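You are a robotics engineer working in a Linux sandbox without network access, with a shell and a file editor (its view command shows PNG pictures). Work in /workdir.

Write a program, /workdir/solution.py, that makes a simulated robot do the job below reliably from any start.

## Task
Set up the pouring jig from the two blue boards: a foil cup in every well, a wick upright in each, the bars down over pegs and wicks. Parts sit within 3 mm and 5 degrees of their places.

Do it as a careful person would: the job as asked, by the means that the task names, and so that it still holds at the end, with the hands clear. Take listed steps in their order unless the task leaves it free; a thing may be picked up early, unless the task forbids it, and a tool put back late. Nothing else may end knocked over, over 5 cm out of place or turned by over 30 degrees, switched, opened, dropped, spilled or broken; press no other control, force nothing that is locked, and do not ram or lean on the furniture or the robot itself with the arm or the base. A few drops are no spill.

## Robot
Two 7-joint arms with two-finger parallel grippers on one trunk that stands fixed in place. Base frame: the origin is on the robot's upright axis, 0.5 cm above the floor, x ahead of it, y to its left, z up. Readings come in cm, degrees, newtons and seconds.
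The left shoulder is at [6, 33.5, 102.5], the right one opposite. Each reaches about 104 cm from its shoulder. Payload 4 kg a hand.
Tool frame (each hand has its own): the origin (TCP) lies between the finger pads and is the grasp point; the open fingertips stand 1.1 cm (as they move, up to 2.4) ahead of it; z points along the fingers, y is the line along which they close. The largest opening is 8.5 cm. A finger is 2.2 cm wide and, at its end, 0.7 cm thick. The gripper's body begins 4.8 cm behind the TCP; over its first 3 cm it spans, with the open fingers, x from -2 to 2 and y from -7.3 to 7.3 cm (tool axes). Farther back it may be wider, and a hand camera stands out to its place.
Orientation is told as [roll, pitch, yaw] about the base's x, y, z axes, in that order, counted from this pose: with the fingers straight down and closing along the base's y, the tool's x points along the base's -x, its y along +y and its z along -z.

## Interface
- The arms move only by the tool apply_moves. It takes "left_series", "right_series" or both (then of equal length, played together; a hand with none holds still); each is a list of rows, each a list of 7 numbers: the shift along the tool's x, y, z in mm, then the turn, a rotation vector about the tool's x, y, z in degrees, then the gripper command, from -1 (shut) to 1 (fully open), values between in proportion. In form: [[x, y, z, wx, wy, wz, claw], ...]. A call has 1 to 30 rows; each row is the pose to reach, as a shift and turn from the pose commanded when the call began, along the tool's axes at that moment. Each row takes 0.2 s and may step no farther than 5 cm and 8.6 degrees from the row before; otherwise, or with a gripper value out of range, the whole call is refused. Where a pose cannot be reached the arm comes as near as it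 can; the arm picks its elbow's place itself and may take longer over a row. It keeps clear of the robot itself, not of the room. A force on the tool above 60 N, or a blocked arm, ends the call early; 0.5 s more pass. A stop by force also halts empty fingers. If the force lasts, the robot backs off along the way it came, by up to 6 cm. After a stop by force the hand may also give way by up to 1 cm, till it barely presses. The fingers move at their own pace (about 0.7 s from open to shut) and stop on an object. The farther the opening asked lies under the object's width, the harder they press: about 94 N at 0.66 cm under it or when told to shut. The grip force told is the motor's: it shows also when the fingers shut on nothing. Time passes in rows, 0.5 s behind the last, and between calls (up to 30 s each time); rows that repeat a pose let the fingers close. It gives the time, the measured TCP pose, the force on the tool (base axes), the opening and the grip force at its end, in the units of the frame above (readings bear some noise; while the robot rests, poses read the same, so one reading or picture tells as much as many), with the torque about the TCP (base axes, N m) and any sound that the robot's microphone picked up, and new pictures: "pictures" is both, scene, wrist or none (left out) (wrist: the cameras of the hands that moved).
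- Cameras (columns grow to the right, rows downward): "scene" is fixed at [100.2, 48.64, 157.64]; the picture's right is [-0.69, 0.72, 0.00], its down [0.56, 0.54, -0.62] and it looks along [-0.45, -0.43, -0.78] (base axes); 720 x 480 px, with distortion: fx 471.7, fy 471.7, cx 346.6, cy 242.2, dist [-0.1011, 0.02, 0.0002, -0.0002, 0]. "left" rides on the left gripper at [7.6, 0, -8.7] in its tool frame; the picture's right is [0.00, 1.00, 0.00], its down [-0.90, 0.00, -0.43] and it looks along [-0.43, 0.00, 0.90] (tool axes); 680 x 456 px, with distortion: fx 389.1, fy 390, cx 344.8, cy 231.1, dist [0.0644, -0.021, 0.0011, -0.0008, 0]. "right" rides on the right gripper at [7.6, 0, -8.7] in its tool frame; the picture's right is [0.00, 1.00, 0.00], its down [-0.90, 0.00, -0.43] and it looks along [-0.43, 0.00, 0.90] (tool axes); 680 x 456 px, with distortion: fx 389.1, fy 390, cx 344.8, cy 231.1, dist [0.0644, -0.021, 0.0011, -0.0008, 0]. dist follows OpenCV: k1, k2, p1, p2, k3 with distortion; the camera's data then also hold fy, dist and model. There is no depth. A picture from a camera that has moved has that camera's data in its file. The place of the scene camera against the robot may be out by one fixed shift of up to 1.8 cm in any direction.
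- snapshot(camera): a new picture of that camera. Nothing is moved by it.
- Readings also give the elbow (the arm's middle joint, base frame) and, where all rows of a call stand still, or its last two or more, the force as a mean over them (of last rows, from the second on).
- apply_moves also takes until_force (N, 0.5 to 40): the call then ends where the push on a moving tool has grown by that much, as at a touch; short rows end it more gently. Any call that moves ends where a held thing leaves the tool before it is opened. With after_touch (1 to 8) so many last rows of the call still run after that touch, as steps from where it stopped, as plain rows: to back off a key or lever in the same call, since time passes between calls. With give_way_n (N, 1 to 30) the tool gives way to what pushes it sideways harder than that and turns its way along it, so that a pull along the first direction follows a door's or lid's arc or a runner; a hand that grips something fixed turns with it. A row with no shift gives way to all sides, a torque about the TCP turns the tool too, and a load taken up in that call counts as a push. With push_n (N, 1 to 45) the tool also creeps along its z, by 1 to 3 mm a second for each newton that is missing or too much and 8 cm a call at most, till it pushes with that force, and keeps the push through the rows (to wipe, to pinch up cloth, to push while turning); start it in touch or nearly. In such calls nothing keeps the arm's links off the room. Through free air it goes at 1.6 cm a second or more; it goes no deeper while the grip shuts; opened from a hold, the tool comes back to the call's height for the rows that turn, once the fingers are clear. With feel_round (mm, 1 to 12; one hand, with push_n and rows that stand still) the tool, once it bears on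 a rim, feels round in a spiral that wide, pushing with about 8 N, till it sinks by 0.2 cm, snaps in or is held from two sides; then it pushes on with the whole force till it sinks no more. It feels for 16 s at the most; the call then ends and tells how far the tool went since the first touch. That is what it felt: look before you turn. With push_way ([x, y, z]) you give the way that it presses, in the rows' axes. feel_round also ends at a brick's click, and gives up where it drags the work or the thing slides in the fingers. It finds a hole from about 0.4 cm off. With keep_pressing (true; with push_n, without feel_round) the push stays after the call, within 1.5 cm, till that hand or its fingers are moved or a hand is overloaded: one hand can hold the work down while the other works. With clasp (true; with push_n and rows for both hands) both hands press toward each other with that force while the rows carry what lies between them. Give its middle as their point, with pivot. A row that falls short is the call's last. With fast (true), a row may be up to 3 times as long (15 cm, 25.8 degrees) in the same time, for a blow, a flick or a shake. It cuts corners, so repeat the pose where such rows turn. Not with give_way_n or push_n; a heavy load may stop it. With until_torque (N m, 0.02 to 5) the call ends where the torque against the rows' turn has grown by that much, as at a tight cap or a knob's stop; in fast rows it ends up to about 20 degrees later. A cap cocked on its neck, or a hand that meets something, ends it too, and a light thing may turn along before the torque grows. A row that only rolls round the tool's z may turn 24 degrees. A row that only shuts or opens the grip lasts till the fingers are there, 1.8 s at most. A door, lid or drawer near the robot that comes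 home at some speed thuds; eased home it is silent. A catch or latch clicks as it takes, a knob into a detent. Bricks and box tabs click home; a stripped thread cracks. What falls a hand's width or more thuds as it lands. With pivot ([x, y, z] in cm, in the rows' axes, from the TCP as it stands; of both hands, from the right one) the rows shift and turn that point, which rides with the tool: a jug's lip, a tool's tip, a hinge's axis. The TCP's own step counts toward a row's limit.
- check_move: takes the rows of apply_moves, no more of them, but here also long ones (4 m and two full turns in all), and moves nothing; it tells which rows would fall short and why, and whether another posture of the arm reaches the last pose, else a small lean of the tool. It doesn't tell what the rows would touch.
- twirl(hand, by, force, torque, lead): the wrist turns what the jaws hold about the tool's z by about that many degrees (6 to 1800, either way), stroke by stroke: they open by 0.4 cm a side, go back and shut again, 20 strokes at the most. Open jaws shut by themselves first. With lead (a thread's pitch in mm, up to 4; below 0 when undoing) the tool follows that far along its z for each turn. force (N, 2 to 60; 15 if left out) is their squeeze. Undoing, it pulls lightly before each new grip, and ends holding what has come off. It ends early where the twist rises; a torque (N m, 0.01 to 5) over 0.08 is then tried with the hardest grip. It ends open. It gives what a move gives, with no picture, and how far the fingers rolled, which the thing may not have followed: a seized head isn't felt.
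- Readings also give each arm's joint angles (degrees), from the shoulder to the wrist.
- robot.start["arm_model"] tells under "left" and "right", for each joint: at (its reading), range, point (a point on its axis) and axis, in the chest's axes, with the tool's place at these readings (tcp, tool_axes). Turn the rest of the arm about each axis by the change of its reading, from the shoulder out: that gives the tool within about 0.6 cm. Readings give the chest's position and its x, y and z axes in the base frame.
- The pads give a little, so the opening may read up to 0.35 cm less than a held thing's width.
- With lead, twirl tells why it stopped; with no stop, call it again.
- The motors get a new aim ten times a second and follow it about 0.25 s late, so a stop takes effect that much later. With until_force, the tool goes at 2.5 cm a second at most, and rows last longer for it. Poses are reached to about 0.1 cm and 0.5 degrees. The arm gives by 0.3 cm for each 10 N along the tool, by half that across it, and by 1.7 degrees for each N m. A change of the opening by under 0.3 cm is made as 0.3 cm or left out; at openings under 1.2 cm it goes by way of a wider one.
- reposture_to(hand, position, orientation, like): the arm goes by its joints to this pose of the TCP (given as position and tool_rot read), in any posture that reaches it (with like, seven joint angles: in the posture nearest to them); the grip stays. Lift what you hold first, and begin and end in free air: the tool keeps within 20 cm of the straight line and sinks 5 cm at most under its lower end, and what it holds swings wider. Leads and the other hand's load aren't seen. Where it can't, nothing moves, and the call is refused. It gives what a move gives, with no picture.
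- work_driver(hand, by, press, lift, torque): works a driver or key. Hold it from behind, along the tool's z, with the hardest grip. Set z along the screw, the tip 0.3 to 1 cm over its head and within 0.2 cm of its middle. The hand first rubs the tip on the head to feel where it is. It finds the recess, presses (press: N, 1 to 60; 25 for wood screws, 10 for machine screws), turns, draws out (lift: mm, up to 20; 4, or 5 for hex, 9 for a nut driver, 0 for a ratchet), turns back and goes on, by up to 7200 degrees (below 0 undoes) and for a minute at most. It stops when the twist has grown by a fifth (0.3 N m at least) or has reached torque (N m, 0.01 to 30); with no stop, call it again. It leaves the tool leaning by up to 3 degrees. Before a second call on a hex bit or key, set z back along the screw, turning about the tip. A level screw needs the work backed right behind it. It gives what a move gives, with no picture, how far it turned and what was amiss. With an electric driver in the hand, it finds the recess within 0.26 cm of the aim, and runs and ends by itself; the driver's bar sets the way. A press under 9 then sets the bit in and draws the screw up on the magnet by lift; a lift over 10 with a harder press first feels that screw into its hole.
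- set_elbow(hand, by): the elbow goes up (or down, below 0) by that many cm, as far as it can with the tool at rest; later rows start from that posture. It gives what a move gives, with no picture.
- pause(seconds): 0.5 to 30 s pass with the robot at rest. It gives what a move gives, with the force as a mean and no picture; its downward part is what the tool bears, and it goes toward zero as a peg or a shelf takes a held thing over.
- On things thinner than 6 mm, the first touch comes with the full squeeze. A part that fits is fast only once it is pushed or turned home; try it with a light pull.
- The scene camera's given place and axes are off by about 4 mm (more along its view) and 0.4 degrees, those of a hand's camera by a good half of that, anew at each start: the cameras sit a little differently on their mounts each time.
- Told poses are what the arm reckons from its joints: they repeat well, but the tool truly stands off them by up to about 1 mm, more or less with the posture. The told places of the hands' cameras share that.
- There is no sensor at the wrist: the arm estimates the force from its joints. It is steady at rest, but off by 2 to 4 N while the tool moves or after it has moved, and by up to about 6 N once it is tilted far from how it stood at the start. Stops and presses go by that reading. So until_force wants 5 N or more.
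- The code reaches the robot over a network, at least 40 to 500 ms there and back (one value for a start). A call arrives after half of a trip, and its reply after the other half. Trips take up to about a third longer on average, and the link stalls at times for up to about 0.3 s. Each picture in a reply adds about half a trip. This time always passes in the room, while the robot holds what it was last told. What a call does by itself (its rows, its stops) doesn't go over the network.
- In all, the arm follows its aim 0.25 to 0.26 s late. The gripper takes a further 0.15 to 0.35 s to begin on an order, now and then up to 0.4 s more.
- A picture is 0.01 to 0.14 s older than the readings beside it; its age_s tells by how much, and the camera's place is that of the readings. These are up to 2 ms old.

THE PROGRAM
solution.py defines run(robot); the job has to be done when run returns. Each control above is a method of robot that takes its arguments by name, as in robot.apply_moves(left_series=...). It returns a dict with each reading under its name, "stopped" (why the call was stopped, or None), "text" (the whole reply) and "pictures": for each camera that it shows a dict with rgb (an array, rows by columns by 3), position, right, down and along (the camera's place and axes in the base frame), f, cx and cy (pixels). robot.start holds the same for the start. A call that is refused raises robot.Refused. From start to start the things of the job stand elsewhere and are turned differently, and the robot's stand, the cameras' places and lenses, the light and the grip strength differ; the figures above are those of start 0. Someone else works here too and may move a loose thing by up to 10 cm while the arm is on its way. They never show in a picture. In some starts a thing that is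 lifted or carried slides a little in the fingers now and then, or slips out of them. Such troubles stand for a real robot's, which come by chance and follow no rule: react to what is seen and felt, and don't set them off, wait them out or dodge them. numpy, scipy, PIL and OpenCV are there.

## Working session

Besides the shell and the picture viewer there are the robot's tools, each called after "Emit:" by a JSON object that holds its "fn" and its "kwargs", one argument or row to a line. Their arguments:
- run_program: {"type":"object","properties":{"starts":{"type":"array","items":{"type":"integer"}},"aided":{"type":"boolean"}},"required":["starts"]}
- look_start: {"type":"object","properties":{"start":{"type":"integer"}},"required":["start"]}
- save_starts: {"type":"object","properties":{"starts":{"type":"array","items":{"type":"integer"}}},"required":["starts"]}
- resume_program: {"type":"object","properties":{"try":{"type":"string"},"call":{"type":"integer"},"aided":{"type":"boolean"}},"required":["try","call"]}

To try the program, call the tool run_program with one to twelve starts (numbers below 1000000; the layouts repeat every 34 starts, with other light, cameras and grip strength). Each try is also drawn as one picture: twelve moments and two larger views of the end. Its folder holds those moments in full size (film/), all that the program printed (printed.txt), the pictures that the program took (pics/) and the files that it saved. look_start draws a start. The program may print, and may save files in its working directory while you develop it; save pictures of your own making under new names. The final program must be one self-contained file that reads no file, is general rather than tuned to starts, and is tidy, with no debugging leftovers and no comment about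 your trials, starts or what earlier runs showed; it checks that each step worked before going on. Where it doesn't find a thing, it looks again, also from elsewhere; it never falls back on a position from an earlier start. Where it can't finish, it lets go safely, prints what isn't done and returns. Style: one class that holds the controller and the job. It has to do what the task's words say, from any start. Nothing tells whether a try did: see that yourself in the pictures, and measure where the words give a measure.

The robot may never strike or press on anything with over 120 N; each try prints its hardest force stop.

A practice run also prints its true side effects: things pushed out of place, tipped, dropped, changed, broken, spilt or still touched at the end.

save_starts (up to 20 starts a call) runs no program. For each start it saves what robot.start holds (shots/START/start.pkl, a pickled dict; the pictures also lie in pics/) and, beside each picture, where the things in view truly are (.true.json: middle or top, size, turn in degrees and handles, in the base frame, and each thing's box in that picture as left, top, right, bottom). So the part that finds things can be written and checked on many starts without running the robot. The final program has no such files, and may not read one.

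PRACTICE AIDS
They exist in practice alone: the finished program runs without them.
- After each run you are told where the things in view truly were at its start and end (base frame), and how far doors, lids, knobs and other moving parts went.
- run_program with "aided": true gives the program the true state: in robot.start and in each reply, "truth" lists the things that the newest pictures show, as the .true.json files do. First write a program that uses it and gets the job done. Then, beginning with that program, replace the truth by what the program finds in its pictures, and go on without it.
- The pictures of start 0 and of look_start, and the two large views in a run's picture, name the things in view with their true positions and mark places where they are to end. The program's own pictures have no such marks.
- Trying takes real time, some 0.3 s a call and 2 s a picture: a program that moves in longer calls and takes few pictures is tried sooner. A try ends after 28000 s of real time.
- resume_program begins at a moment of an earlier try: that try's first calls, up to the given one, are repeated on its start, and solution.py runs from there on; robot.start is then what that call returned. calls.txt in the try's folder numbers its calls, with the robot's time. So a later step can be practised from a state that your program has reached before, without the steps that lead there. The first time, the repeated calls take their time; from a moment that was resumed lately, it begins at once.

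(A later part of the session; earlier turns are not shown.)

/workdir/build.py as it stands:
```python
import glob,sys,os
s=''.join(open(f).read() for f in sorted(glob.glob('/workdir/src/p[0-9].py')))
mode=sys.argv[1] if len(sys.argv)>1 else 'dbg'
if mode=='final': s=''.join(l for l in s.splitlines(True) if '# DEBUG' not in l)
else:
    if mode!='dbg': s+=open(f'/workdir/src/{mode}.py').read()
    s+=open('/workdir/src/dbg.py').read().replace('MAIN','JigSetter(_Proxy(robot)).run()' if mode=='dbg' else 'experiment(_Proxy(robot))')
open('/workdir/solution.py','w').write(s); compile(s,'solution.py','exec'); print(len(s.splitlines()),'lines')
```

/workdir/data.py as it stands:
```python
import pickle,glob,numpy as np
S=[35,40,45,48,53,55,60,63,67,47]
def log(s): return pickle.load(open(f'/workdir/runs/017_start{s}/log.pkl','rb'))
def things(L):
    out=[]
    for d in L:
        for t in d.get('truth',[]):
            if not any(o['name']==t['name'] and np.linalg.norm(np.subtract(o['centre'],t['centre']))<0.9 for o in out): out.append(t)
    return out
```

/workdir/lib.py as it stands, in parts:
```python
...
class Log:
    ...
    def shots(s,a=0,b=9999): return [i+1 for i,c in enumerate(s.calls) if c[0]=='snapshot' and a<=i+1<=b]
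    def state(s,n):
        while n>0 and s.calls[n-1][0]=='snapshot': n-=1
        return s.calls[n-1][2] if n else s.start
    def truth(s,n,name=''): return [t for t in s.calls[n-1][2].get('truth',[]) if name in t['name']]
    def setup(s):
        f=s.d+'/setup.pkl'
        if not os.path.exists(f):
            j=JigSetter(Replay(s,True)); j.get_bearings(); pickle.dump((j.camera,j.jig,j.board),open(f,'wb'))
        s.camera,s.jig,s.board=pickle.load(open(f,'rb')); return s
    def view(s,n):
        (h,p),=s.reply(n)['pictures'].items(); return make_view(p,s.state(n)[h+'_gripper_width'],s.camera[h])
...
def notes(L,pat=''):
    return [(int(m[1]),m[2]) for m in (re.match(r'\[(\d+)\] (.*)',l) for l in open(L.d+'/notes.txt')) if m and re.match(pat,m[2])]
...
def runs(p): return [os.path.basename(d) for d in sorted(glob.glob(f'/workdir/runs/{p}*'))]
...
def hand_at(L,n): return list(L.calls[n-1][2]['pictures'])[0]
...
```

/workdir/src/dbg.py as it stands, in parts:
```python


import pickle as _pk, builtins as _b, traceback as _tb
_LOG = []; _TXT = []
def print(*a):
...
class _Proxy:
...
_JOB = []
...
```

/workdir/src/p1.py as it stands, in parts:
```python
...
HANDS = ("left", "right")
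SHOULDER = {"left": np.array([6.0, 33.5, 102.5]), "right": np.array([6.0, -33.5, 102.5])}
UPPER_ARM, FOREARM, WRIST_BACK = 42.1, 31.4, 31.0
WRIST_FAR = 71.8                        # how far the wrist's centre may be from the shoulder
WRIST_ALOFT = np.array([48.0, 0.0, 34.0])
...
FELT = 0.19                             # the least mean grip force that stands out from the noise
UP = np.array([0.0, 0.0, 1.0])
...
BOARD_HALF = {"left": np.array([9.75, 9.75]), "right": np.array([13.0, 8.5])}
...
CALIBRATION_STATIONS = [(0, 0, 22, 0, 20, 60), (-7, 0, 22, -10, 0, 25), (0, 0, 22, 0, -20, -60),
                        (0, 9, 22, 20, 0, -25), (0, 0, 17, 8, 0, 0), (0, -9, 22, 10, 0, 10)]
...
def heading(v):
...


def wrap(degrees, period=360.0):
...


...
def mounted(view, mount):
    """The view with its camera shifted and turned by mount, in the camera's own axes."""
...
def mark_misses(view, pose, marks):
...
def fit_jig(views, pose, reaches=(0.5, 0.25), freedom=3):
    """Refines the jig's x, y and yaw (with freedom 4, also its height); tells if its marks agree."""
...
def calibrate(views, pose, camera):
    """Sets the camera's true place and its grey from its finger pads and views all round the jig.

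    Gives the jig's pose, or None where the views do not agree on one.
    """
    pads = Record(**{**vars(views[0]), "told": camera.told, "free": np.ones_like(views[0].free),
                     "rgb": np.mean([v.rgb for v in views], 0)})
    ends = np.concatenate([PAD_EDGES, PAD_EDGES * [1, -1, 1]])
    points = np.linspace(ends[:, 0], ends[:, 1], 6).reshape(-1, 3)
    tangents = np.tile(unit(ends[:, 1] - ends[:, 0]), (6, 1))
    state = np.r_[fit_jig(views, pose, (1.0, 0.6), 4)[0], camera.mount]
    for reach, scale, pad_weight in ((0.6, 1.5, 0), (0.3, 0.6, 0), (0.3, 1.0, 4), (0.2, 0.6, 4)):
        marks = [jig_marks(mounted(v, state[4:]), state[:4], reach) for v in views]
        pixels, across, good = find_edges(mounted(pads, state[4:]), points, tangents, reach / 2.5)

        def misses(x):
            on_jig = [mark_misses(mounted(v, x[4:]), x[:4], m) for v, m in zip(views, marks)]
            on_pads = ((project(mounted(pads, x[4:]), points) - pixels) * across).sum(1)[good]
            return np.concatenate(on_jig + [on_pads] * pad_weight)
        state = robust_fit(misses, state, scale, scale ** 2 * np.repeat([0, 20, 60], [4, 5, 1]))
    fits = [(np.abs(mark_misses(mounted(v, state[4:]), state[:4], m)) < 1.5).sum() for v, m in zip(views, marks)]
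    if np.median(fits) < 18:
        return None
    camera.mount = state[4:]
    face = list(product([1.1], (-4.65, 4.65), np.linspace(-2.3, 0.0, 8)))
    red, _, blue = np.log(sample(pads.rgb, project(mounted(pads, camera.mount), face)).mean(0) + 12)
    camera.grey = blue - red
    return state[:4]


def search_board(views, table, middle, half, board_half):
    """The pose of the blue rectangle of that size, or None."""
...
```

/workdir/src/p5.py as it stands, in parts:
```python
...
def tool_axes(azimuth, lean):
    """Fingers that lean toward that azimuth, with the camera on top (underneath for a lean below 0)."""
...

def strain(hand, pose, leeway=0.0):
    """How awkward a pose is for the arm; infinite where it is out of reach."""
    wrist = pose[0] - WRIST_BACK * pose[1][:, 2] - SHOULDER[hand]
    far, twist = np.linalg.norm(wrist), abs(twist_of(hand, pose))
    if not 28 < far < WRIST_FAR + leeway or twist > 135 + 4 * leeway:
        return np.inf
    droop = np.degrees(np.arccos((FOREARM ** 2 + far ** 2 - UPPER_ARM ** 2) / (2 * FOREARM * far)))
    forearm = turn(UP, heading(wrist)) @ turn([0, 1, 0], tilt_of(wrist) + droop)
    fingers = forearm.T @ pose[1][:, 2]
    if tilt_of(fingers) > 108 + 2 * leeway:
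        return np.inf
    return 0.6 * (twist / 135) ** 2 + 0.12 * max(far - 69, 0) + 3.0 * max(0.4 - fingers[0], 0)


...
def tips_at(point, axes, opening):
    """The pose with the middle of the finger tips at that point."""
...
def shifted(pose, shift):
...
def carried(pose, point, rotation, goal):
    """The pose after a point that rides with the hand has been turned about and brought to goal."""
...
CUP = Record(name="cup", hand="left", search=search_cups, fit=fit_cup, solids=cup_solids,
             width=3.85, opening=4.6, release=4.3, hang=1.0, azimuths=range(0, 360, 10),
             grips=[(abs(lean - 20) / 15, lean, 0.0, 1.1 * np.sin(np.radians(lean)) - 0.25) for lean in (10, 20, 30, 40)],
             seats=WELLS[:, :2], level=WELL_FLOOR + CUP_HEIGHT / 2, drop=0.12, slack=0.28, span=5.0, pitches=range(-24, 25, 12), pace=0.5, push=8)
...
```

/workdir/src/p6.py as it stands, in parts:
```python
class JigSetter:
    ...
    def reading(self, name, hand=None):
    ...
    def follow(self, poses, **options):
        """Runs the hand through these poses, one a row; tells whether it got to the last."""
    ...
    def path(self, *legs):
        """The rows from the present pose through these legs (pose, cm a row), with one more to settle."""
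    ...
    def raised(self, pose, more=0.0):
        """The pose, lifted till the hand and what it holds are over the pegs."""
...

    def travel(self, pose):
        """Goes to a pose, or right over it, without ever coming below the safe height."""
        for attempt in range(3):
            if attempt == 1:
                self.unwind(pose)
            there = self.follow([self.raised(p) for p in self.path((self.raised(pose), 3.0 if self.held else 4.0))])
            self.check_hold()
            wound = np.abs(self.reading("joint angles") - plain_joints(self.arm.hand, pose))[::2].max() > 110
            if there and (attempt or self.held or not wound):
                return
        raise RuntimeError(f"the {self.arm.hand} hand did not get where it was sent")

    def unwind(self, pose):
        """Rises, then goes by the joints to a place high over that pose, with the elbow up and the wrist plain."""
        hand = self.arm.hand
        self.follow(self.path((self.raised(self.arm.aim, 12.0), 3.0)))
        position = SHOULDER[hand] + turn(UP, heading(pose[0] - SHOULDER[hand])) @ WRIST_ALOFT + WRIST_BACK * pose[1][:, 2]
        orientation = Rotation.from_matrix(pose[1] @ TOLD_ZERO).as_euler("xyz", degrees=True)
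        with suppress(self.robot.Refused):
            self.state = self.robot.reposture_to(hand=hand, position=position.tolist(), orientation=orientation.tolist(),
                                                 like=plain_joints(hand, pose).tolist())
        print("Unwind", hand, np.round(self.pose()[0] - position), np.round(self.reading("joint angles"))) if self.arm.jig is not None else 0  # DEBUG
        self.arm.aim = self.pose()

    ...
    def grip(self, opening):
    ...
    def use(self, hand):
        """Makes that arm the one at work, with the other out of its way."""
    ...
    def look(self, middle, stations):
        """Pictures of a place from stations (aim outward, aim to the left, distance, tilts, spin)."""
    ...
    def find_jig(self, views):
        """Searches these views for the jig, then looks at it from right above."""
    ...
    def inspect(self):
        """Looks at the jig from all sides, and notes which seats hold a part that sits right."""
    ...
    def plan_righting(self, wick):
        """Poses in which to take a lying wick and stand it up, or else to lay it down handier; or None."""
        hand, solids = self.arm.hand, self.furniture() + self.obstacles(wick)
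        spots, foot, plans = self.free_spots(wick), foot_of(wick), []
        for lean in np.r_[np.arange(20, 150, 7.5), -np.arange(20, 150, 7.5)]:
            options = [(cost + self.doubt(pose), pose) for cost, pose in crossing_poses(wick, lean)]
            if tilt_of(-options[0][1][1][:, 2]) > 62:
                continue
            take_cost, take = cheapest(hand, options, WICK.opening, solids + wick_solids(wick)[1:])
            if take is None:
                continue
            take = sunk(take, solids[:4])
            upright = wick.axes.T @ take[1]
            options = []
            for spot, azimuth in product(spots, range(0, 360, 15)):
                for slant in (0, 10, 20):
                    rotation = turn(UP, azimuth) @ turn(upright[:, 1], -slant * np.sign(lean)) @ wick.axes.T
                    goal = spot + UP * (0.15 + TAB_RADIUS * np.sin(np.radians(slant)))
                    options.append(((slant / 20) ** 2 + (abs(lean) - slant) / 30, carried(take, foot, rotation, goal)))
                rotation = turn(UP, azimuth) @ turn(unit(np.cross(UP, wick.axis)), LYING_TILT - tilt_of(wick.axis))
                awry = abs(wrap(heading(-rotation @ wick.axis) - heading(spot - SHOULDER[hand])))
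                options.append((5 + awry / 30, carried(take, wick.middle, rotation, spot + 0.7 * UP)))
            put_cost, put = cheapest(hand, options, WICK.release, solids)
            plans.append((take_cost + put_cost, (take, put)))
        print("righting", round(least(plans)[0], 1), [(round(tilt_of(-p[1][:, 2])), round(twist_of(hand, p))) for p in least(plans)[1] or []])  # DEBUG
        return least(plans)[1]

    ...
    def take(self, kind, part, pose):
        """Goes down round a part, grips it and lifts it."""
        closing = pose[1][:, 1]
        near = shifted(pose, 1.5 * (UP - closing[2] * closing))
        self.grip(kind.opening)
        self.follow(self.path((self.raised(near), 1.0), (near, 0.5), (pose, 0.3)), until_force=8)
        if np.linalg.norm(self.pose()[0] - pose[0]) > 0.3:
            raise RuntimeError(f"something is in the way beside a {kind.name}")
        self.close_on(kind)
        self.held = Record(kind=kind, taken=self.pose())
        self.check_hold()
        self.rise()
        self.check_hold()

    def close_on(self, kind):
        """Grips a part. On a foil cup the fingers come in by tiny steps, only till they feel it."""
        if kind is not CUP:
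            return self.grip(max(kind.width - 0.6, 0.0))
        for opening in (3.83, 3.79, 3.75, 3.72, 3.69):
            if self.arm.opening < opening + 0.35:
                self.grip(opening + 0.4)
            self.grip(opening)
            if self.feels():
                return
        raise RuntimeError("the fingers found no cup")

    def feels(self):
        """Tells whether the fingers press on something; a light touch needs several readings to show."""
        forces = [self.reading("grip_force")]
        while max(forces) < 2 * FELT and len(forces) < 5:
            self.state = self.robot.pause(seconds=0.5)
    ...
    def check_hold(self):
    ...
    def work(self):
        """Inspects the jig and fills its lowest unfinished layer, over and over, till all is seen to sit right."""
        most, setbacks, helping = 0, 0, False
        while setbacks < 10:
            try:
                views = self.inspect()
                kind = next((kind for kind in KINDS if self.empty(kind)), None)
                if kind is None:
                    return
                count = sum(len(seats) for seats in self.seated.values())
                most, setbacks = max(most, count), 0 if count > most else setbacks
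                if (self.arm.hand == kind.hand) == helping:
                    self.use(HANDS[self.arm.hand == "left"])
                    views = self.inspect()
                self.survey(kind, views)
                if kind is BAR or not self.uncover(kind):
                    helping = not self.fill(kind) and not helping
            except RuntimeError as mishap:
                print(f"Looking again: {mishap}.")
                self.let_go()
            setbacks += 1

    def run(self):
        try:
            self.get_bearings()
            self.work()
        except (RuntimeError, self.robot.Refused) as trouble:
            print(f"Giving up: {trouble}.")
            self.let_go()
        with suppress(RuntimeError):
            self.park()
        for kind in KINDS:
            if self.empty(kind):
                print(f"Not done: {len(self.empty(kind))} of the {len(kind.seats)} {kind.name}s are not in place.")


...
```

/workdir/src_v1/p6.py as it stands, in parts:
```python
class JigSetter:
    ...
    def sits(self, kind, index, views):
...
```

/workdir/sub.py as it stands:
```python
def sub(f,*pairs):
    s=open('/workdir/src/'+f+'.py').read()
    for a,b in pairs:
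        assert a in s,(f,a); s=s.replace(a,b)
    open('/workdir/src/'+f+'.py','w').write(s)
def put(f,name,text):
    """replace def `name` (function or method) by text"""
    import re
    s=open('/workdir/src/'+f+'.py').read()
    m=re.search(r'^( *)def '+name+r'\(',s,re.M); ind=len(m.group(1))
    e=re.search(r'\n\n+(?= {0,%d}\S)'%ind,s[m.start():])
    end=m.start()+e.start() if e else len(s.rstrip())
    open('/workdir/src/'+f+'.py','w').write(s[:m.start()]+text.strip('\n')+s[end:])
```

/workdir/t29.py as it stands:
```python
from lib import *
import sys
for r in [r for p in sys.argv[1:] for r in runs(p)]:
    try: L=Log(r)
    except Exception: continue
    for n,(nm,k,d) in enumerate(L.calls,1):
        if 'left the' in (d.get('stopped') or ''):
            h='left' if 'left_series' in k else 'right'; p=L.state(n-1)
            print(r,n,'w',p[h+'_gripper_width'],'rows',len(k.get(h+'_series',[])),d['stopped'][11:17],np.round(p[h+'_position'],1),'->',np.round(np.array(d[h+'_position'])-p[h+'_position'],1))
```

```bash
cd /workdir && cat > e.py <<'E'
from sub import *
sub('p1',('''WRIST_FAR = 71.8                        # how far the wrist's centre may be from the shoulder''','''WRIST_NEAR, WRIST_FAR = 28.0, 71.8      # how far the wrist's centre may be from the shoulder'''),
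('''    fits = [(np.abs(mark_misses(mounted(v, state[4:]), state[:4], m)) < 1.5).sum() for v, m in zip(views, marks)]
    if np.median(fits) < 18:
        return None
''','''    alone = [fit_jig([mounted(view, state[4:])], state[:4]) for view in views]
    if sum(not found or np.abs(pose - state[:4])[:2].max() > 0.2 for pose, found in alone) > 1:
        return None
'''))
sub('p5',('''def strain(''','''def wrist_of(hand, pose):
    """The wrist's centre, counted from the shoulder."""
    return pose[0] - WRIST_BACK * pose[1][:, 2] - SHOULDER[hand]


def in_reach(hand, pose):
    """The pose, shifted on the level if the wrist is too near the shoulder or too far from it."""
    wrist = wrist_of(hand, pose)
    out = np.hypot(*wrist[:2])
    limits = np.sqrt(np.maximum(np.square([WRIST_NEAR, WRIST_FAR + 1.0]) - wrist[2] ** 2, 0))
    return shifted(pose, (np.clip(out, *limits) / out - 1) * wrist * [1, 1, 0])


def strain('''),
('''    wrist = pose[0] - WRIST_BACK * pose[1][:, 2] - SHOULDER[hand]
    far,''','''    wrist = wrist_of(hand, pose)
    far,'''),('if not 28 < far','if not WRIST_NEAR < far'))
put('p6','travel','''
    def travel(self, pose):
        """Goes to a pose, or right over it, without ever coming below the safe height."""
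        hand, pose = self.arm.hand, self.raised(pose)
        for attempt in range(3):
            if attempt == 1:
                self.unwind(pose)
            way = [in_reach(hand, self.raised(p)) for p in self.path((pose, 3.0 if self.held else 4.0))[:-2]]
            there = self.follow(self.path(*[(p, 4.8) for p in way + [pose]]))
            self.check_hold()
            flipped = abs(self.reading("joint angles")[4]) > 110
            if there and (attempt or self.held or not flipped):
                return
        raise RuntimeError(f"the {hand} hand did not get where it was sent")
''')
put('p6','get_bearings','''
    def get_bearings(self, ahead):
        """Finds the table, the jig and the boards, and learns how each camera truly sits."""
        over = {}
        for hand in HANDS:
            self.use(hand)
            over[hand] = self.look([ahead, 0.8 * SHOULDER[hand][1]], [(0, 0, 44, 0, 0, 0)])
        for hand in reversed(HANDS):
            self.use(hand)
            pose, views = self.find_jig(over["left"] + over["right"])
            self.arm.jig = calibrate(views + self.look(pose, CALIBRATION_STATIONS), pose, self.arm.camera)
            if self.arm.jig is None:
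                raise RuntimeError("the pictures of the jig do not agree")
            self.table = self.arm.jig[2]
        views = [mounted(view, self.arms[hand].camera.mount) for hand in HANDS for view in over[hand]]
        boards = [search_board(views, self.table, (64, SHOULDER[hand][1]), (32, 45), BOARD_HALF[hand]) for hand in HANDS]
        if any(board is None for board in boards):
            raise RuntimeError("a blue board is not in sight")
        self.board = dict(zip(HANDS, boards))
''')
sub('p6',('print("Unwind"','print("unwind"'),
('''                views = self.inspect()
                kind = next''','''                if not self.board:
                    self.get_bearings((62, 70, 54)[setbacks % 3])
                views = self.inspect()
                kind = next'''),
('''            self.get_bearings()
            self.work()''','''            self.work()'''),
('''                awry = abs(wrap(heading(-rotation @ wick.axis) - heading(spot - SHOULDER[hand])))
                options.append((5 + awry / 30, carried(take, wick.middle, rotation, spot + 0.7 * UP)))''',
'''                retake = tips_at(spot, tool_axes(heading(-rotation @ wick.axis), 56), 0.0)
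                options.append((8 + 2 * strain(hand, retake), carried(take, wick.middle, rotation, spot + 0.7 * UP)))'''))
E
python3 e.py; cat > t28.py <<'E'
from lib import *
for r in runs('023')+runs('019'):
    try: L=Log(r).setup()
    except Exception as e: print(r,e); continue
    o=r
    for h in HANDS:
        N=[n for n in L.shots(3,90) if hand_at(L,n)==h][1:9]
        if len(N)<8: continue
        cam=Record(**vars(L.camera[h])); V=[L.view(n) for n in N]; t=L.truth(N[0],'jig')[0]
        p=calibrate(V,np.array([*t['centre'][:2],t['foot_top_z'][0],t['yaw']]),cam)
        o+=' None' if p is None else ' '+','.join('%d%s'%(100*np.abs(q-p)[:2].max(),'' if f else '!') for q,f in (fit_jig([v],p) for v in V))
    print(o)
E
python3 t28.py
```

```text
023_start101 1,0,1,0,3,6,1,1 0,2,2,2,4,4,1,0
023_start135 1,3,1,2,4,1,0,2 6,2,2,3,6,4,1,3
023_start68 2,3,0,2,1,0,0,4 3,5,3,1,0,0,1,5
023_start70 2,4,3,1,4,2,1,0 3,2,7,1,1,1,2,0
023_start71 5,4,3,2,1,3,4,0 0,0,1,3,3,1,2,2
023_start73 0,0,0,3,4,4,1,0 0,1,2,0,2,1,3,5
023_start76 2,3,1,0,5,3,1,0 0,1,3,1,0,1,1,1
023_start77 0,0,1,1,6,2,0,1 2,2,1,2,2,2,0,3
023_start82 None
019_start101 0,0,2,0,3,2,1,2 0,3,3,2,2,3,3,1
019_start69 4,1,5,0,6,4,0,0 2,5,0,1,3,3,1,2
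019_start72 1,1,2,2,4,2,1,1 0,2,8,1,0,2,0,0
019_start78 1,1,2,1,10,2,0,2 4,2,12,2,0,1,1,6
019_start82 1,1,0,2,2,1,0,2 1,1,7,2,2,5,0,0
019_start87 2,2,2,2,8,1,4,3 0,1,1,1,4,2,1,1
019_start89 0,2,0,1,5,3,5,1 0,0,1,0,1,2,2,1
019_start94 1,1,3,1,1,2,0,1 0,1,7,1,6,1,1,0
```

```bash
cd /workdir && cat > t30.py <<'E'
from lib import *
import sys
# what truly was there at each mishap
for r in [r for p in sys.argv[1:] for r in runs(p)]:
    L=Log(r); A=notes(L,'approach')
    for n,t in notes(L,'Looking'):
        a=[x for x in A if x[0]<=n]
        if not a or n-a[-1][0]>60: continue
        m,s=a[-1]; kind=s.split()[1]; P=np.array(s.split('[')[1].split(']')[0].split(),float); nm={'cup':'foil cup','wick':'straight wick','bar':'wick bar'}[kind]
        after=[x for k in L.shots(n+1,n+45) for x in L.truth(k,nm)]
        near=min(after,key=lambda x:np.linalg.norm(x['centre']-P),default=None)
        h=hand_at(L,m); W=[(round((c[1][h+'_series'][0][6]+1)*4.25,2) if c[0]=='apply_moves' else 'p',c[2][h+'_grip_force']) for c in L.calls[m:n] if c[0]!='snapshot' and (c[0]!='apply_moves' or h+'_series' in c[1])]
        print(r[9:],n,t[15:45],P,'after',near and (near['centre'],near['tilt']),' '.join(('%s:'%o if o!='p' else '')+'%g'%f for o,f in W if o=='p' or o<4)[-90:] if kind=='cup' else '')
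E
python3 t30.py 023_start7; python3 t29.py 023
```

```text
70 201 the fingers found no cup. [55.23 22.74 77.34] after ([60.8, 23.4, 77.3], 0) :0.2 0 0 0.1 0 3.79:0 0.1 0 0 0.1 3.75:0 0.1 0 0.1 0.1 3.72:0 0 0 0 0 3.69:0.1 0 0.1 0.1 0
71 93 the cup is not in the fingers  [53.86 43.61 77.79] after ([53.8, 43.6, 77.8], 0) 3.83:0.1 0.1 0.1 0.4 3.83:0 3.83:0.1 3.83:0 0 0.1 0 0
71 143 the cup is not in the fingers  [60.43 44.41 77.75] after ([60.4, 44.4, 77.8], 0) 3.83:0.3 0.1 0 0 0 3.79:0.4 3.79:0.2 3.79:0 0 0 0.1 0.1
71 330 the cup is not in the fingers  [68.51 35.93 77.72] after ([68.5, 36.0, 77.8], 0) 3.83:0.3 0.1 0.4 3.83:0.7 3.83:0 0.1 0.1 0 0
71 612 the wick is not in the fingers [61.72  0.92 77.84] after ([61.7, 1.0, 77.9], 0) 
71 668 the wick is not in the fingers [ 54.01 -13.41  77.84] after ([54.1, -13.4, 77.9], 0) 
73 225 the fingers found no cup. [70.8  47.08 76.46] after ([75.0, 43.4, 76.0], 0) :0 0 0.1 0 0 3.79:0.1 0.1 0.1 0 0 3.75:0.1 0 0.1 0 0.1 3.72:0 0.1 0 0 0.2 3.69:0 0 0.1 0 0
77 127 the fingers found no cup. [49.07 20.28 78.02] after ([46.2, 27.2, 78.1], 0)  0.1 0 0.1 0 3.79:0.1 0.1 0 0 0 3.75:0 0 0 0.1 0 3.72:0.1 0 0.1 0 0 3.69:0.1 0.1 0.1 0.1 0
023_start71 611 w 0.25 rows 7 row 5  [61.4  0.7 80.8] -> [-0.   0.   5.1]
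023_start71 667 w 0.25 rows 7 row 5  [ 53.7 -13.6  80.9] -> [-0.   0.   4.8]
```

```bash
cd /workdir && cat > e.py <<'E'
from sub import *
put('p6','close_on','''
    def close_on(self, kind):
        """Grips a part. On a foil cup the fingers come in by tiny steps, at most one past their first touch."""
        if kind is not CUP:
            return self.grip(max(kind.width - 0.6, 0.0))
        forces = [0.0]
        for opening in (3.83, 3.79, 3.75, 3.72, 3.69):
            if self.arm.opening < opening + 0.35:
                self.grip(opening + 0.4)
            self.grip(opening)
            forces.append(self.squeeze())
            if forces[-1] > 3 * FELT or forces[-2] > FELT:
                break
        if max(forces) < FELT:
            raise RuntimeError("the fingers found no cup")
''')
put('p6','feels','''
    def squeeze(self):
        """The grip force as a mean of several readings, in which even a light touch shows."""
        forces = [self.reading("grip_force")]
        while len(forces) < 4 and sum(forces) < 1.2:
            self.state = self.robot.pause(seconds=0.5)
            forces.append(self.reading("grip_force"))
        return np.mean(forces)
''')
sub('p6',('self.feels()','self.squeeze() > FELT'))
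E
python3 e.py; python3 build.py
```

```text
1491 lines
```

Emit:
{"fn": "run_program", "kwargs": {
  "starts": [82,101,181,182,185,186,187,188,190,192],
  "aided": true
}}

```text
start 82: the program ran to its end; ended at 1965 s after 1102 calls; force stops 0; side effects: none; picture: runs/024_start82/film.png
truly, at the start (base frame, cm): pouring jig middle [61.9, 1.0, 79.3], turned -93.0 degrees; pleated foil cup middle [50.2, 34.7, 77.7], turned 73.0 degrees; pleated foil cup middle [68.7, 37.6, 78.0], turned -11.0 degrees; pleated foil cup middle [52.4, 17.4, 78.0], turned 176.0 degrees; pleated foil cup middle [60.0, 38.4, 77.9], turned -150.0 degrees; pleated foil cup middle [56.6, 28.5, 78.1], turned 92.0 degrees; pleated foil cup middle [60.8, 20.7, 78.1], turned 22.0 degrees; pleated foil cup middle [67.9, 30.6, 78.1], turned 45.0 degrees; pleated foil cup middle [70.9, 23.3, 78.0], turned -58.0 degrees; long straight wick middle [66.5, -20.5, 79.1], turned -36.0 degrees; long straight wick middle [63.0, -44.8, 76.9], turned -159.0 degrees; long straight wick middle [54.6, -14.0, 78.3], turned 12.0 degrees; long straight wick middle [47.9, -24.9, 76.9], turned 110.0 degrees; long straight wick middle [59.1, -13.5, 76.9], turned 171.0 degrees; long straight wick middle [63.7, -24.1, 79.1], turned -8.0 degrees; long straight wick middle [63.4, -15.8, 79.1], turned 178.0 degrees
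truly, at the end (base frame, cm): pouring jig middle [64.9, 1.0, 79.3], turned -98.0 degrees; pleated foil cup middle [67.9, 3.6, 78.7], turned -66.0 degrees; pleated foil cup middle [61.1, -7.3, 78.7], turned -67.0 degrees; pleated foil cup middle [62.0, -1.5, 78.7], turned -133.0 degrees; pleated foil cup middle [62.6, 4.3, 78.7], turned 169.0 degrees; pleated foil cup middle [66.3, -7.9, 78.7], turned 17.0 degrees; pleated foil cup middle [63.4, 10.0, 78.7], turned 44.0 degrees; pleated foil cup middle [67.1, -2.1, 78.7], turned 40.0 degrees; pleated foil cup middle [68.7, 9.3, 78.7], turned -72.0 degrees; long straight wick middle [68.6, 9.3, 79.9], turned 19.0 degrees; long straight wick middle [61.1, -7.3, 79.9], turned 115.0 degrees; long straight wick middle [61.9, -1.5, 79.9], turned 139.0 degrees; long straight wick middle [67.1, -2.2, 79.9], turned -13.0 degrees; wooden wick bar middle [66.0, 9.6, 80.0], turned -8.0 degrees; wooden wick bar middle [65.3, 3.9, 80.0], turned -8.0 degrees; wooden wick bar middle [64.5, -1.9, 80.0], turned -8.0 degrees
[25] Looking again: the pictures of the jig do not agree.
[149] Looking again: the cup is not in the fingers as it was taken.
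[289] Looking again: a cup does not seem to sit right.
[577] Looking again: the wick is not in the fingers.
[686] Looking again: the right hand did not get where it was sent.

start 101: the program ran to its end; ended at 1372 s after 880 calls; force stops 0; side effects: none; picture: runs/024_start101/film.png
truly, at the start (base frame, cm): pouring jig middle [68.8, -2.8, 78.4], turned -91.0 degrees; pleated foil cup middle [61.4, 29.9, 77.2], turned -94.0 degrees; pleated foil cup middle [58.4, 23.6, 77.2], turned -140.0 degrees; pleated foil cup middle [60.4, 16.3, 77.2], turned -48.0 degrees; pleated foil cup middle [68.0, 29.4, 77.2], turned -25.0 degrees; pleated foil cup middle [67.5, 22.6, 77.2], turned -2.0 degrees; pleated foil cup middle [67.0, 15.8, 77.2], turned 21.0 degrees; pleated foil cup middle [78.2, 26.4, 77.0], turned 31.0 degrees; pleated foil cup middle [74.7, 16.6, 77.2], turned 79.0 degrees; long straight wick middle [56.8, -39.1, 77.4], turned -146.0 degrees; long straight wick middle [62.4, -22.1, 78.2], turned -16.0 degrees; long straight wick middle [58.7, -28.6, 78.2], turned -153.0 degrees; long straight wick middle [57.4, -46.6, 77.4], turned -114.0 degrees; long straight wick middle [56.8, -22.7, 77.4], turned -118.0 degrees; long straight wick middle [66.0, -17.2, 76.0], turned 23.0 degrees; long straight wick middle [74.8, -17.3, 76.0], turned -154.0 degrees
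truly, at the end (base frame, cm): pouring jig middle [68.8, -2.8, 78.4], turned -91.0 degrees; pleated foil cup middle [71.7, 5.8, 77.8], turned -166.0 degrees; pleated foil cup middle [66.2, -5.7, 77.8], turned 159.0 degrees; pleated foil cup middle [66.1, -11.5, 77.8], turned -80.0 degrees; pleated foil cup middle [71.5, 0.0, 77.8], turned -67.0 degrees; pleated foil cup middle [71.2, -11.6, 77.8], turned -45.0 degrees; pleated foil cup middle [71.4, -5.8, 77.8], turned -1.0 degrees; pleated foil cup middle [66.4, 5.9, 77.8], turned -21.0 degrees; pleated foil cup middle [66.3, 0.1, 77.8], turned 56.0 degrees; long straight wick middle [66.4, 6.0, 79.0], turned 10.0 degrees; long straight wick middle [71.3, -11.6, 79.0], turned 172.0 degrees; wooden wick bar middle [68.6, -11.6, 79.1], turned -1.0 degrees; wooden wick bar middle [68.8, -5.7, 79.1], turned -1.0 degrees; wooden wick bar middle [68.9, 0.1, 79.1], turned -1.0 degrees; wooden wick bar middle [69.0, 5.9, 79.1], turned -1.0 degrees
[290] Looking again: the cup is not in the fingers as it was taken.
[546] Looking again: the wick is not in the fingers.
[603] Looking again: the wick is not in the fingers.
[823] Looking again: the bar is not in the fingers.

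start 181: the program ran to its end; ended at 1128 s after 666 calls; force stops 0; side effects: none; picture: runs/024_start181/film.png
truly, at the start (base frame, cm): pouring jig middle [55.8, 7.0, 79.2], turned 59.0 degrees; pleated foil cup middle [50.1, 42.9, 78.0], turned 56.0 degrees; pleated foil cup middle [58.7, 43.8, 78.0], turned -122.0 degrees; pleated foil cup middle [51.6, 27.7, 78.0], turned -48.0 degrees; pleated foil cup middle [66.7, 45.1, 77.7], turned -12.0 degrees; pleated foil cup middle [58.6, 34.1, 78.0], turned -2.0 degrees; pleated foil cup middle [58.1, 27.3, 78.0], turned 21.0 degrees; pleated foil cup middle [65.4, 37.1, 78.0], turned 44.0 degrees; pleated foil cup middle [69.4, 27.1, 77.6], turned 54.0 degrees; long straight wick middle [48.1, -13.0, 79.0], turned -40.0 degrees; long straight wick middle [58.9, -13.6, 79.0], turned -97.0 degrees; long straight wick middle [56.6, -18.4, 79.0], turned -152.0 degrees; long straight wick middle [56.0, -10.0, 79.0], turned 98.0 degrees; long straight wick middle [63.0, -10.0, 79.0], turned -130.0 degrees; long straight wick middle [46.8, -35.4, 78.2], turned 24.0 degrees; long straight wick middle [65.9, -11.0, 78.2], turned 154.0 degrees
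truly, at the end (base frame, cm): pouring jig middle [55.7, 6.9, 79.2], turned 59.0 degrees; pleated foil cup middle [59.6, 8.0, 78.6], turned -17.0 degrees; pleated foil cup middle [56.5, 3.0, 78.6], turned -162.0 degrees; pleated foil cup middle [62.4, 12.9, 78.6], turned -143.0 degrees; pleated foil cup middle [49.1, 0.8, 78.6], turned -55.0 degrees; pleated foil cup middle [55.1, 10.6, 78.6], turned -62.0 degrees; pleated foil cup middle [58.1, 15.6, 78.6], turned -69.0 degrees; pleated foil cup middle [53.5, -1.8, 78.6], turned 53.0 degrees; pleated foil cup middle [52.1, 5.8, 78.6], turned 30.0 degrees; long straight wick middle [52.1, 5.7, 79.8], turned 112.0 degrees; wooden wick bar middle [57.2, 9.4, 79.9], turned -32.0 degrees; wooden wick bar middle [54.2, 4.4, 79.9], turned 148.0 degrees; wooden wick bar middle [60.3, 14.3, 79.9], turned -31.0 degrees; wooden wick bar middle [51.2, -0.6, 79.9], turned -32.0 degrees

start 182: the program ran to its end; ended at 1185 s after 680 calls; force stops 0; side effects: none; picture: runs/024_start182/film.png
truly, at the start (base frame, cm): pouring jig middle [64.3, 3.5, 79.4], turned -97.0 degrees; pleated foil cup middle [74.9, 40.0, 78.3], turned 150.0 degrees; pleated foil cup middle [59.0, 32.5, 78.3], turned -71.0 degrees; pleated foil cup middle [54.5, 25.6, 78.0], turned 94.0 degrees; pleated foil cup middle [63.6, 41.4, 78.3], turned 76.0 degrees; pleated foil cup middle [65.6, 32.0, 78.3], turned -2.0 degrees; pleated foil cup middle [56.7, 39.4, 78.3], turned 172.0 degrees; pleated foil cup middle [72.1, 20.7, 78.0], turned -6.0 degrees; pleated foil cup middle [74.5, 32.7, 78.3], turned -164.0 degrees; long straight wick middle [70.1, -18.7, 78.4], turned 127.0 degrees; long straight wick middle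 [48.4, -33.6, 78.4], turned 102.0 degrees; long straight wick middle [54.1, -18.1, 79.2], turned 5.0 degrees; long straight wick middle [70.3, -15.5, 78.4], turned -79.0 degrees; long straight wick middle [49.4, -24.5, 78.4], turned -124.0 degrees; long straight wick middle [57.3, -15.5, 79.2], turned -28.0 degrees; long straight wick middle [51.4, -10.8, 78.4], turned -11.0 degrees
truly, at the end (base frame, cm): pouring jig middle [64.3, 3.6, 79.4], turned -97.0 degrees; pleated foil cup middle [65.9, -5.4, 78.9], turned 112.0 degrees; pleated foil cup middle [67.8, 11.9, 78.9], turned -119.0 degrees; pleated foil cup middle [60.6, -4.8, 78.9], turned -162.0 degrees; pleated foil cup middle [62.0, 6.7, 78.9], turned 69.0 degrees; pleated foil cup middle [61.3, 0.9, 78.9], turned -48.0 degrees; pleated foil cup middle [67.2, 6.1, 78.9], turned 85.0 degrees; pleated foil cup middle [62.6, 12.5, 78.9], turned 8.0 degrees; pleated foil cup middle [66.5, 0.4, 78.9], turned 159.0 degrees; long straight wick middle [66.5, 0.5, 80.0], turned -19.0 degrees; long straight wick middle [67.8, 12.0, 80.0], turned 1.0 degrees; long straight wick middle [67.2, 6.2, 80.0], turned 176.0 degrees; wooden wick bar middle [65.3, 12.2, 80.1], turned -7.0 degrees; wooden wick bar middle [64.6, 6.5, 80.1], turned -7.0 degrees; wooden wick bar middle [63.2, -5.0, 80.1], turned -7.0 degrees; wooden wick bar middle [64.0, 0.7, 80.1], turned -7.0 degrees
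[188] Looking again: a cup is not where it was seen.

start 185: the program ran to its end; ended at 1157 s after 728 calls; force stops 0; side effects: none; picture: runs/024_start185/film.png
truly, at the start (base frame, cm): pouring jig middle [57.0, 11.2, 79.0], turned 94.0 degrees; pleated foil cup middle [52.6, 47.9, 77.5], turned 88.0 degrees; pleated foil cup middle [51.0, 40.6, 77.8], turned -52.0 degrees; pleated foil cup middle [49.1, 29.4, 77.7], turned -94.0 degrees; pleated foil cup middle [59.6, 47.3, 77.6], turned -65.0 degrees; pleated foil cup middle [59.3, 36.5, 77.8], turned 1.0 degrees; pleated foil cup middle [59.1, 29.7, 77.8], turned 24.0 degrees; pleated foil cup middle [67.3, 44.0, 77.8], turned -51.0 degrees; pleated foil cup middle [67.6, 30.4, 77.8], turned -147.0 degrees; long straight wick middle [65.2, -10.2, 78.8], turned 84.0 degrees; long straight wick middle [51.4, -30.4, 78.0], turned 26.0 degrees; long straight wick middle [69.6, -16.0, 78.8], turned 84.0 degrees; long straight wick middle [51.0, -4.8, 78.0], turned -139.0 degrees; long straight wick middle [50.8, -13.8, 78.0], turned 109.0 degrees; long straight wick middle [51.0, -26.1, 78.0], turned 178.0 degrees; long straight wick middle [63.7, -4.0, 76.6], turned 10.0 degrees
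truly, at the end (base frame, cm): pouring jig middle [57.0, 11.2, 79.0], turned 94.0 degrees; pleated foil cup middle [55.0, 2.3, 78.4], turned 22.0 degrees; pleated foil cup middle [59.8, 8.6, 78.4], turned -8.0 degrees; pleated foil cup middle [59.4, 14.2, 78.4], turned 0.0 degrees; pleated foil cup middle [53.7, 19.7, 78.4], turned 109.0 degrees; pleated foil cup middle [59.0, 20.1, 78.4], turned -1.0 degrees; pleated foil cup middle [54.2, 14.0, 78.3], turned -162.0 degrees; pleated foil cup middle [60.2, 2.7, 78.4], turned -98.0 degrees; pleated foil cup middle [54.6, 8.1, 78.4], turned 67.0 degrees; long straight wick middle [54.6, 8.1, 79.6], turned -119.0 degrees; long straight wick middle [58.9, 20.0, 79.6], turned 161.0 degrees; wooden wick bar middle [56.8, 14.1, 79.7], turned 4.0 degrees; wooden wick bar middle [56.4, 19.9, 79.7], turned 4.0 degrees; wooden wick bar middle [57.3, 8.3, 79.7], turned 4.0 degrees; charger cable middle [71.5, 67.2, 76.5]; phone charger middle [70.6, 55.8, 77.3], turned -75.0 degrees
[85] Looking again: the cup is not in the fingers as it was taken.

start 186: the program ran to its end; ended at 1408 s after 776 calls; force stops 0; side effects: none; picture: runs/024_start186/film.png
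truly, at the start (base frame, cm): pouring jig middle [59.5, 12.1, 77.9], turned -87.0 degrees; pleated foil cup middle [47.5, 46.4, 76.7], turned 55.0 degrees; pleated foil cup middle [45.2, 38.0, 76.4], turned -171.0 degrees; pleated foil cup middle [49.8, 27.7, 76.5], turned -100.0 degrees; pleated foil cup middle [59.3, 48.5, 76.6], turned -146.0 degrees; pleated foil cup middle [57.1, 37.2, 76.7], turned 89.0 degrees; pleated foil cup middle [67.1, 29.1, 75.9], turned 97.0 degrees; pleated foil cup middle [66.2, 44.2, 76.6], turned -56.0 degrees; pleated foil cup middle [66.7, 35.5, 76.3], turned 31.0 degrees; long straight wick middle [66.1, -10.6, 77.7], turned 163.0 degrees; long straight wick middle [71.6, -21.9, 75.5], turned 94.0 degrees; long straight wick middle [49.7, -11.0, 76.9], turned -163.0 degrees; long straight wick middle [52.8, -14.5, 77.7], turned -26.0 degrees; long straight wick middle [60.9, -4.9, 77.7], turned 13.0 degrees; long straight wick middle [53.0, -9.8, 77.7], turned -176.0 degrees; long straight wick middle [52.7, -3.9, 76.9], turned 146.0 degrees
truly, at the end (base frame, cm): pouring jig middle [59.5, 12.1, 77.9], turned -86.0 degrees; pleated foil cup middle [62.7, 3.5, 77.3], turned -61.0 degrees; pleated foil cup middle [62.2, 9.5, 77.3], turned -48.0 degrees; pleated foil cup middle [57.0, 9.1, 77.3], turned -165.0 degrees; pleated foil cup middle [56.6, 14.8, 77.3], turned 44.0 degrees; pleated foil cup middle [57.4, 3.3, 77.3], turned 130.0 degrees; pleated foil cup middle [56.2, 20.6, 77.3], turned -30.0 degrees; pleated foil cup middle [61.4, 21.0, 77.3], turned -110.0 degrees; pleated foil cup middle [61.8, 15.2, 77.3], turned -5.0 degrees; long straight wick middle [61.5, 21.0, 78.5], turned 45.0 degrees; long straight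 wick middle [61.8, 15.2, 78.5], turned 150.0 degrees; wooden wick bar middle [59.6, 9.3, 78.6], turned 4.0 degrees; wooden wick bar middle [58.9, 20.9, 78.6], turned 4.0 degrees; wooden wick bar middle [59.2, 15.0, 78.6], turned 4.0 degrees; wooden wick bar middle [60.1, 3.4, 78.6], turned 3.0 degrees; charger cable middle [64.4, 67.7, 75.4]
[42] Looking again: the pictures of the jig do not agree.
[82] Looking again: the pictures of the jig do not agree.

start 187: the program ran to its end; ended at 1599 s after 908 calls; force stops 0; side effects: none; picture: runs/024_start187/film.png
truly, at the start (base frame, cm): pouring jig middle [72.1, 7.6, 78.2], turned -87.0 degrees; pleated foil cup middle [60.2, 41.3, 77.1], turned -88.0 degrees; pleated foil cup middle [60.4, 34.5, 77.1], turned -65.0 degrees; pleated foil cup middle [60.6, 27.7, 77.1], turned -42.0 degrees; pleated foil cup middle [65.7, 43.8, 77.1], turned -6.0 degrees; pleated foil cup middle [67.0, 34.7, 77.1], turned 4.0 degrees; pleated foil cup middle [67.2, 27.9, 77.1], turned 27.0 degrees; pleated foil cup middle [73.5, 38.3, 77.1], turned 50.0 degrees; pleated foil cup middle [74.6, 27.3, 77.1], turned -71.0 degrees; long straight wick middle [81.3, -15.8, 77.2], turned 117.0 degrees; long straight wick middle [79.7, -11.5, 78.0], turned 32.0 degrees; long straight wick middle [74.7, -18.7, 78.0], turned -25.0 degrees; long straight wick middle [66.5, -7.1, 75.9], turned -12.0 degrees; long straight wick middle [61.6, -11.9, 77.2], turned 44.0 degrees; long straight wick middle [63.1, -35.1, 77.2], turned 164.0 degrees; long straight wick middle [68.2, -14.9, 78.0], turned -69.0 degrees
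truly, at the end (base frame, cm): pouring jig middle [72.1, 7.6, 78.2], turned -87.0 degrees; pleated foil cup middle [70.1, -1.2, 77.7], turned -144.0 degrees; pleated foil cup middle [74.3, 16.4, 77.7], turned -132.0 degrees; pleated foil cup middle [75.2, -0.9, 77.7], turned -99.0 degrees; pleated foil cup middle [69.2, 16.2, 77.7], turned -12.0 degrees; pleated foil cup middle [69.5, 10.4, 77.7], turned -43.0 degrees; pleated foil cup middle [74.7, 10.6, 77.7], turned -2.0 degrees; pleated foil cup middle [74.9, 4.8, 77.7], turned 3.0 degrees; pleated foil cup middle [69.7, 4.6, 77.7], turned -94.0 degrees; long straight wick middle [75.3, -0.9, 78.8], turned 127.0 degrees; long straight wick middle [69.7, 4.6, 78.8], turned 52.0 degrees; long straight wick middle [74.3, 16.4, 78.8], turned -38.0 degrees; long straight wick middle [69.8, -6.8, 75.9], turned -133.0 degrees; long straight wick middle [69.4, 10.4, 78.8], turned -31.0 degrees; long straight wick middle [69.1, 16.2, 78.8], turned 96.0 degrees; long straight wick middle [74.9, 4.9, 78.8], turned -124.0 degrees
[440] Looking again: the wick is not in the fingers.
[613] Looking again: a wick is not where it was seen.
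[684] Looking again: a wick is not where it was seen.
[753] Looking again: a wick is not where it was seen.
[783] Looking again: a wick is not where it was seen.
[813] Looking again: a wick is not where it was seen.
[849] Looking again: a wick is not where it was seen.
[879] Looking again: a wick is not where it was seen.
[908] Not done: 1 of the 8 wicks are not in place.
[908] Not done: 4 of the 4 bars are not in place.

start 188: the program ran to its end; ended at 1139 s after 668 calls; force stops 0; side effects: none; picture: runs/024_start188/film.png
truly, at the start (base frame, cm): pouring jig middle [59.8, -1.3, 78.5], turned -93.0 degrees; pleated foil cup middle [53.6, 33.5, 77.4], turned -17.0 degrees; pleated foil cup middle [55.3, 23.7, 77.4], turned -67.0 degrees; pleated foil cup middle [54.3, 15.3, 77.4], turned 87.0 degrees; pleated foil cup middle [68.7, 35.1, 77.0], turned -8.0 degrees; pleated foil cup middle [61.9, 23.7, 77.4], turned 2.0 degrees; pleated foil cup middle [72.1, 13.2, 77.1], turned -174.0 degrees; pleated foil cup middle [59.5, 32.0, 77.4], turned -83.0 degrees; pleated foil cup middle [61.7, 16.1, 77.4], turned -89.0 degrees; long straight wick middle [72.1, -25.5, 77.5], turned -177.0 degrees; long straight wick middle [52.2, -30.4, 77.5], turned -147.0 degrees; long straight wick middle [65.6, -18.0, 77.5], turned -100.0 degrees; long straight wick middle [54.0, -19.7, 78.3], turned 100.0 degrees; long straight wick middle [60.8, -22.5, 78.3], turned -164.0 degrees; long straight wick middle [62.9, -28.2, 78.3], turned -117.0 degrees; long straight wick middle [71.4, -28.4, 77.5], turned -31.0 degrees
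truly, at the end (base frame, cm): pouring jig middle [59.7, -1.3, 78.5], turned -93.0 degrees; pleated foil cup middle [56.7, -9.7, 78.0], turned 32.0 degrees; pleated foil cup middle [62.8, 7.4, 78.0], turned -118.0 degrees; pleated foil cup middle [62.2, -4.2, 78.0], turned 124.0 degrees; pleated foil cup middle [57.3, 1.9, 78.0], turned -63.0 degrees; pleated foil cup middle [62.6, 1.6, 78.0], turned -61.0 degrees; pleated foil cup middle [57.6, 7.6, 78.0], turned 172.0 degrees; pleated foil cup middle [61.9, -10.0, 78.0], turned -67.0 degrees; pleated foil cup middle [57.0, -3.9, 78.0], turned -67.0 degrees; long straight wick middle [62.2, -4.2, 79.1], turned 111.0 degrees; wooden wick bar middle [59.9, 1.7, 79.2], turned -3.0 degrees; wooden wick bar middle [59.6, -4.1, 79.2], turned -3.0 degrees; wooden wick bar middle [60.2, 7.5, 79.2], turned -3.0 degrees; wooden wick bar middle [59.2, -9.9, 79.2], turned -3.0 degrees; charger cable middle [70.9, 50.2, 76.0]

start 190: the program ran to its end; ended at 928 s after 608 calls; force stops 0; side effects: none; picture: runs/024_start190/film.png
truly, at the start (base frame, cm): pouring jig middle [65.9, 9.6, 79.6], turned -93.0 degrees; pleated foil cup middle [74.3, 45.7, 78.4], turned -179.0 degrees; pleated foil cup middle [58.3, 36.2, 78.4], turned -68.0 degrees; pleated foil cup middle [58.2, 29.4, 78.4], turned -45.0 degrees; pleated foil cup middle [63.7, 43.0, 78.4], turned -88.0 degrees; pleated foil cup middle [57.5, 44.6, 78.4], turned 139.0 degrees; pleated foil cup middle [68.7, 27.5, 78.4], turned -97.0 degrees; pleated foil cup middle [71.6, 39.3, 78.4], turned 47.0 degrees; pleated foil cup middle [75.1, 27.7, 78.2], turned 180.0 degrees; long straight wick middle [62.1, -16.6, 79.4], turned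 -58.0 degrees; long straight wick middle [69.6, -12.8, 79.4], turned 8.0 degrees; long straight wick middle [71.1, -34.7, 78.6], turned -77.0 degrees; long straight wick middle [61.6, -11.7, 79.4], turned -90.0 degrees; long straight wick middle [73.2, -7.1, 78.6], turned -138.0 degrees; long straight wick middle [52.4, -32.9, 78.6], turned -83.0 degrees; long straight wick middle [52.8, -25.1, 78.6], turned 7.0 degrees
truly, at the end (base frame, cm): pouring jig middle [65.9, 9.6, 79.6], turned -93.0 degrees; pleated foil cup middle [69.0, 18.2, 79.0], turned 158.0 degrees; pleated foil cup middle [68.1, 0.8, 79.0], turned -151.0 degrees; pleated foil cup middle [68.7, 12.4, 79.0], turned -108.0 degrees; pleated foil cup middle [68.4, 6.6, 79.0], turned -151.0 degrees; pleated foil cup middle [62.9, 1.0, 79.0], turned 155.0 degrees; pleated foil cup middle [63.5, 12.6, 79.0], turned -121.0 degrees; pleated foil cup middle [63.2, 6.8, 79.0], turned 14.0 degrees; pleated foil cup middle [63.7, 18.4, 79.0], turned 157.0 degrees; long straight wick middle [68.7, 12.5, 80.2], turned 33.0 degrees; wooden wick bar middle [66.3, 18.3, 80.3], turned -3.0 degrees; wooden wick bar middle [66.0, 12.5, 80.3], turned -3.0 degrees; wooden wick bar middle [65.5, 1.0, 80.3], turned -3.0 degrees; wooden wick bar middle [65.7, 6.8, 80.3], turned -3.0 degrees

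start 192: the program ran to its end; ended at 1773 s after 1044 calls; force stops 0; side effects: none; picture: runs/024_start192/film.png
truly, at the start (base frame, cm): pouring jig middle [61.2, 11.5, 79.2], turned -92.0 degrees; pleated foil cup middle [51.2, 47.5, 78.0], turned 72.0 degrees; pleated foil cup middle [51.0, 38.5, 78.0], turned -68.0 degrees; pleated foil cup middle [50.8, 31.7, 78.0], turned -45.0 degrees; pleated foil cup middle [65.2, 49.0, 77.8], turned -38.0 degrees; pleated foil cup middle [57.6, 38.3, 78.0], turned 1.0 degrees; pleated foil cup middle [57.4, 31.5, 78.0], turned 24.0 degrees; pleated foil cup middle [64.3, 41.5, 78.0], turned 47.0 degrees; pleated foil cup middle [64.1, 34.7, 78.0], turned 70.0 degrees; long straight wick middle [48.9, -20.7, 78.2], turned 38.0 degrees; long straight wick middle [61.2, -11.1, 79.0], turned 180.0 degrees; long straight wick middle [48.9, -10.9, 78.2], turned 65.0 degrees; long straight wick middle [68.6, -13.3, 78.2], turned 87.0 degrees; long straight wick middle [48.4, -28.6, 78.2], turned 72.0 degrees; long straight wick middle [54.2, -7.5, 79.0], turned -2.0 degrees; long straight wick middle [66.7, -9.8, 79.0], turned 102.0 degrees
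truly, at the end (base frame, cm): pouring jig middle [61.2, 11.5, 79.2], turned -92.0 degrees; pleated foil cup middle [59.1, 20.2, 78.6], turned -32.0 degrees; pleated foil cup middle [63.6, 2.6, 78.6], turned -160.0 degrees; pleated foil cup middle [63.8, 8.4, 78.6], turned -127.0 degrees; pleated foil cup middle [64.0, 14.3, 78.6], turned -120.0 degrees; pleated foil cup middle [58.5, 2.9, 78.6], turned -61.0 degrees; pleated foil cup middle [58.6, 8.7, 78.6], turned -47.0 degrees; pleated foil cup middle [64.3, 20.0, 78.6], turned -35.0 degrees; pleated foil cup middle [58.8, 14.4, 78.6], turned 8.0 degrees; long straight wick middle [63.7, 8.5, 79.8], turned 32.0 degrees; long straight wick middle [64.1, 20.0, 79.8], turned -138.0 degrees; long straight wick middle [58.7, 14.5, 79.8], turned 75.0 degrees; long straight wick middle [68.5, -16.2, 76.8], turned -24.0 degrees; long straight wick middle [64.0, 14.3, 79.8], turned 152.0 degrees; long straight wick middle [58.6, 8.7, 79.8], turned 24.0 degrees; long straight wick middle [63.6, 2.6, 79.8], turned 114.0 degrees
[163] Looking again: the cup is not in the fingers as it was taken.
[496] Looking again: the wick is not in the fingers.
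[601] Looking again: the wick is not in the fingers.
[677] Looking again: a wick is not where it was seen.
[756] Looking again: a wick is not where it was seen.
[792] Looking again: a wick is not where it was seen.
[914] Looking again: a wick is not where it was seen.
[981] Looking again: a wick is not where it was seen.
[1011] Looking again: a wick is not where it was seen.
[1041] Looking again: a wick is not where it was seen.
[1044] Not done: 1 of the 8 wicks are not in place.
[1044] Not done: 4 of the 4 bars are not in place.
```

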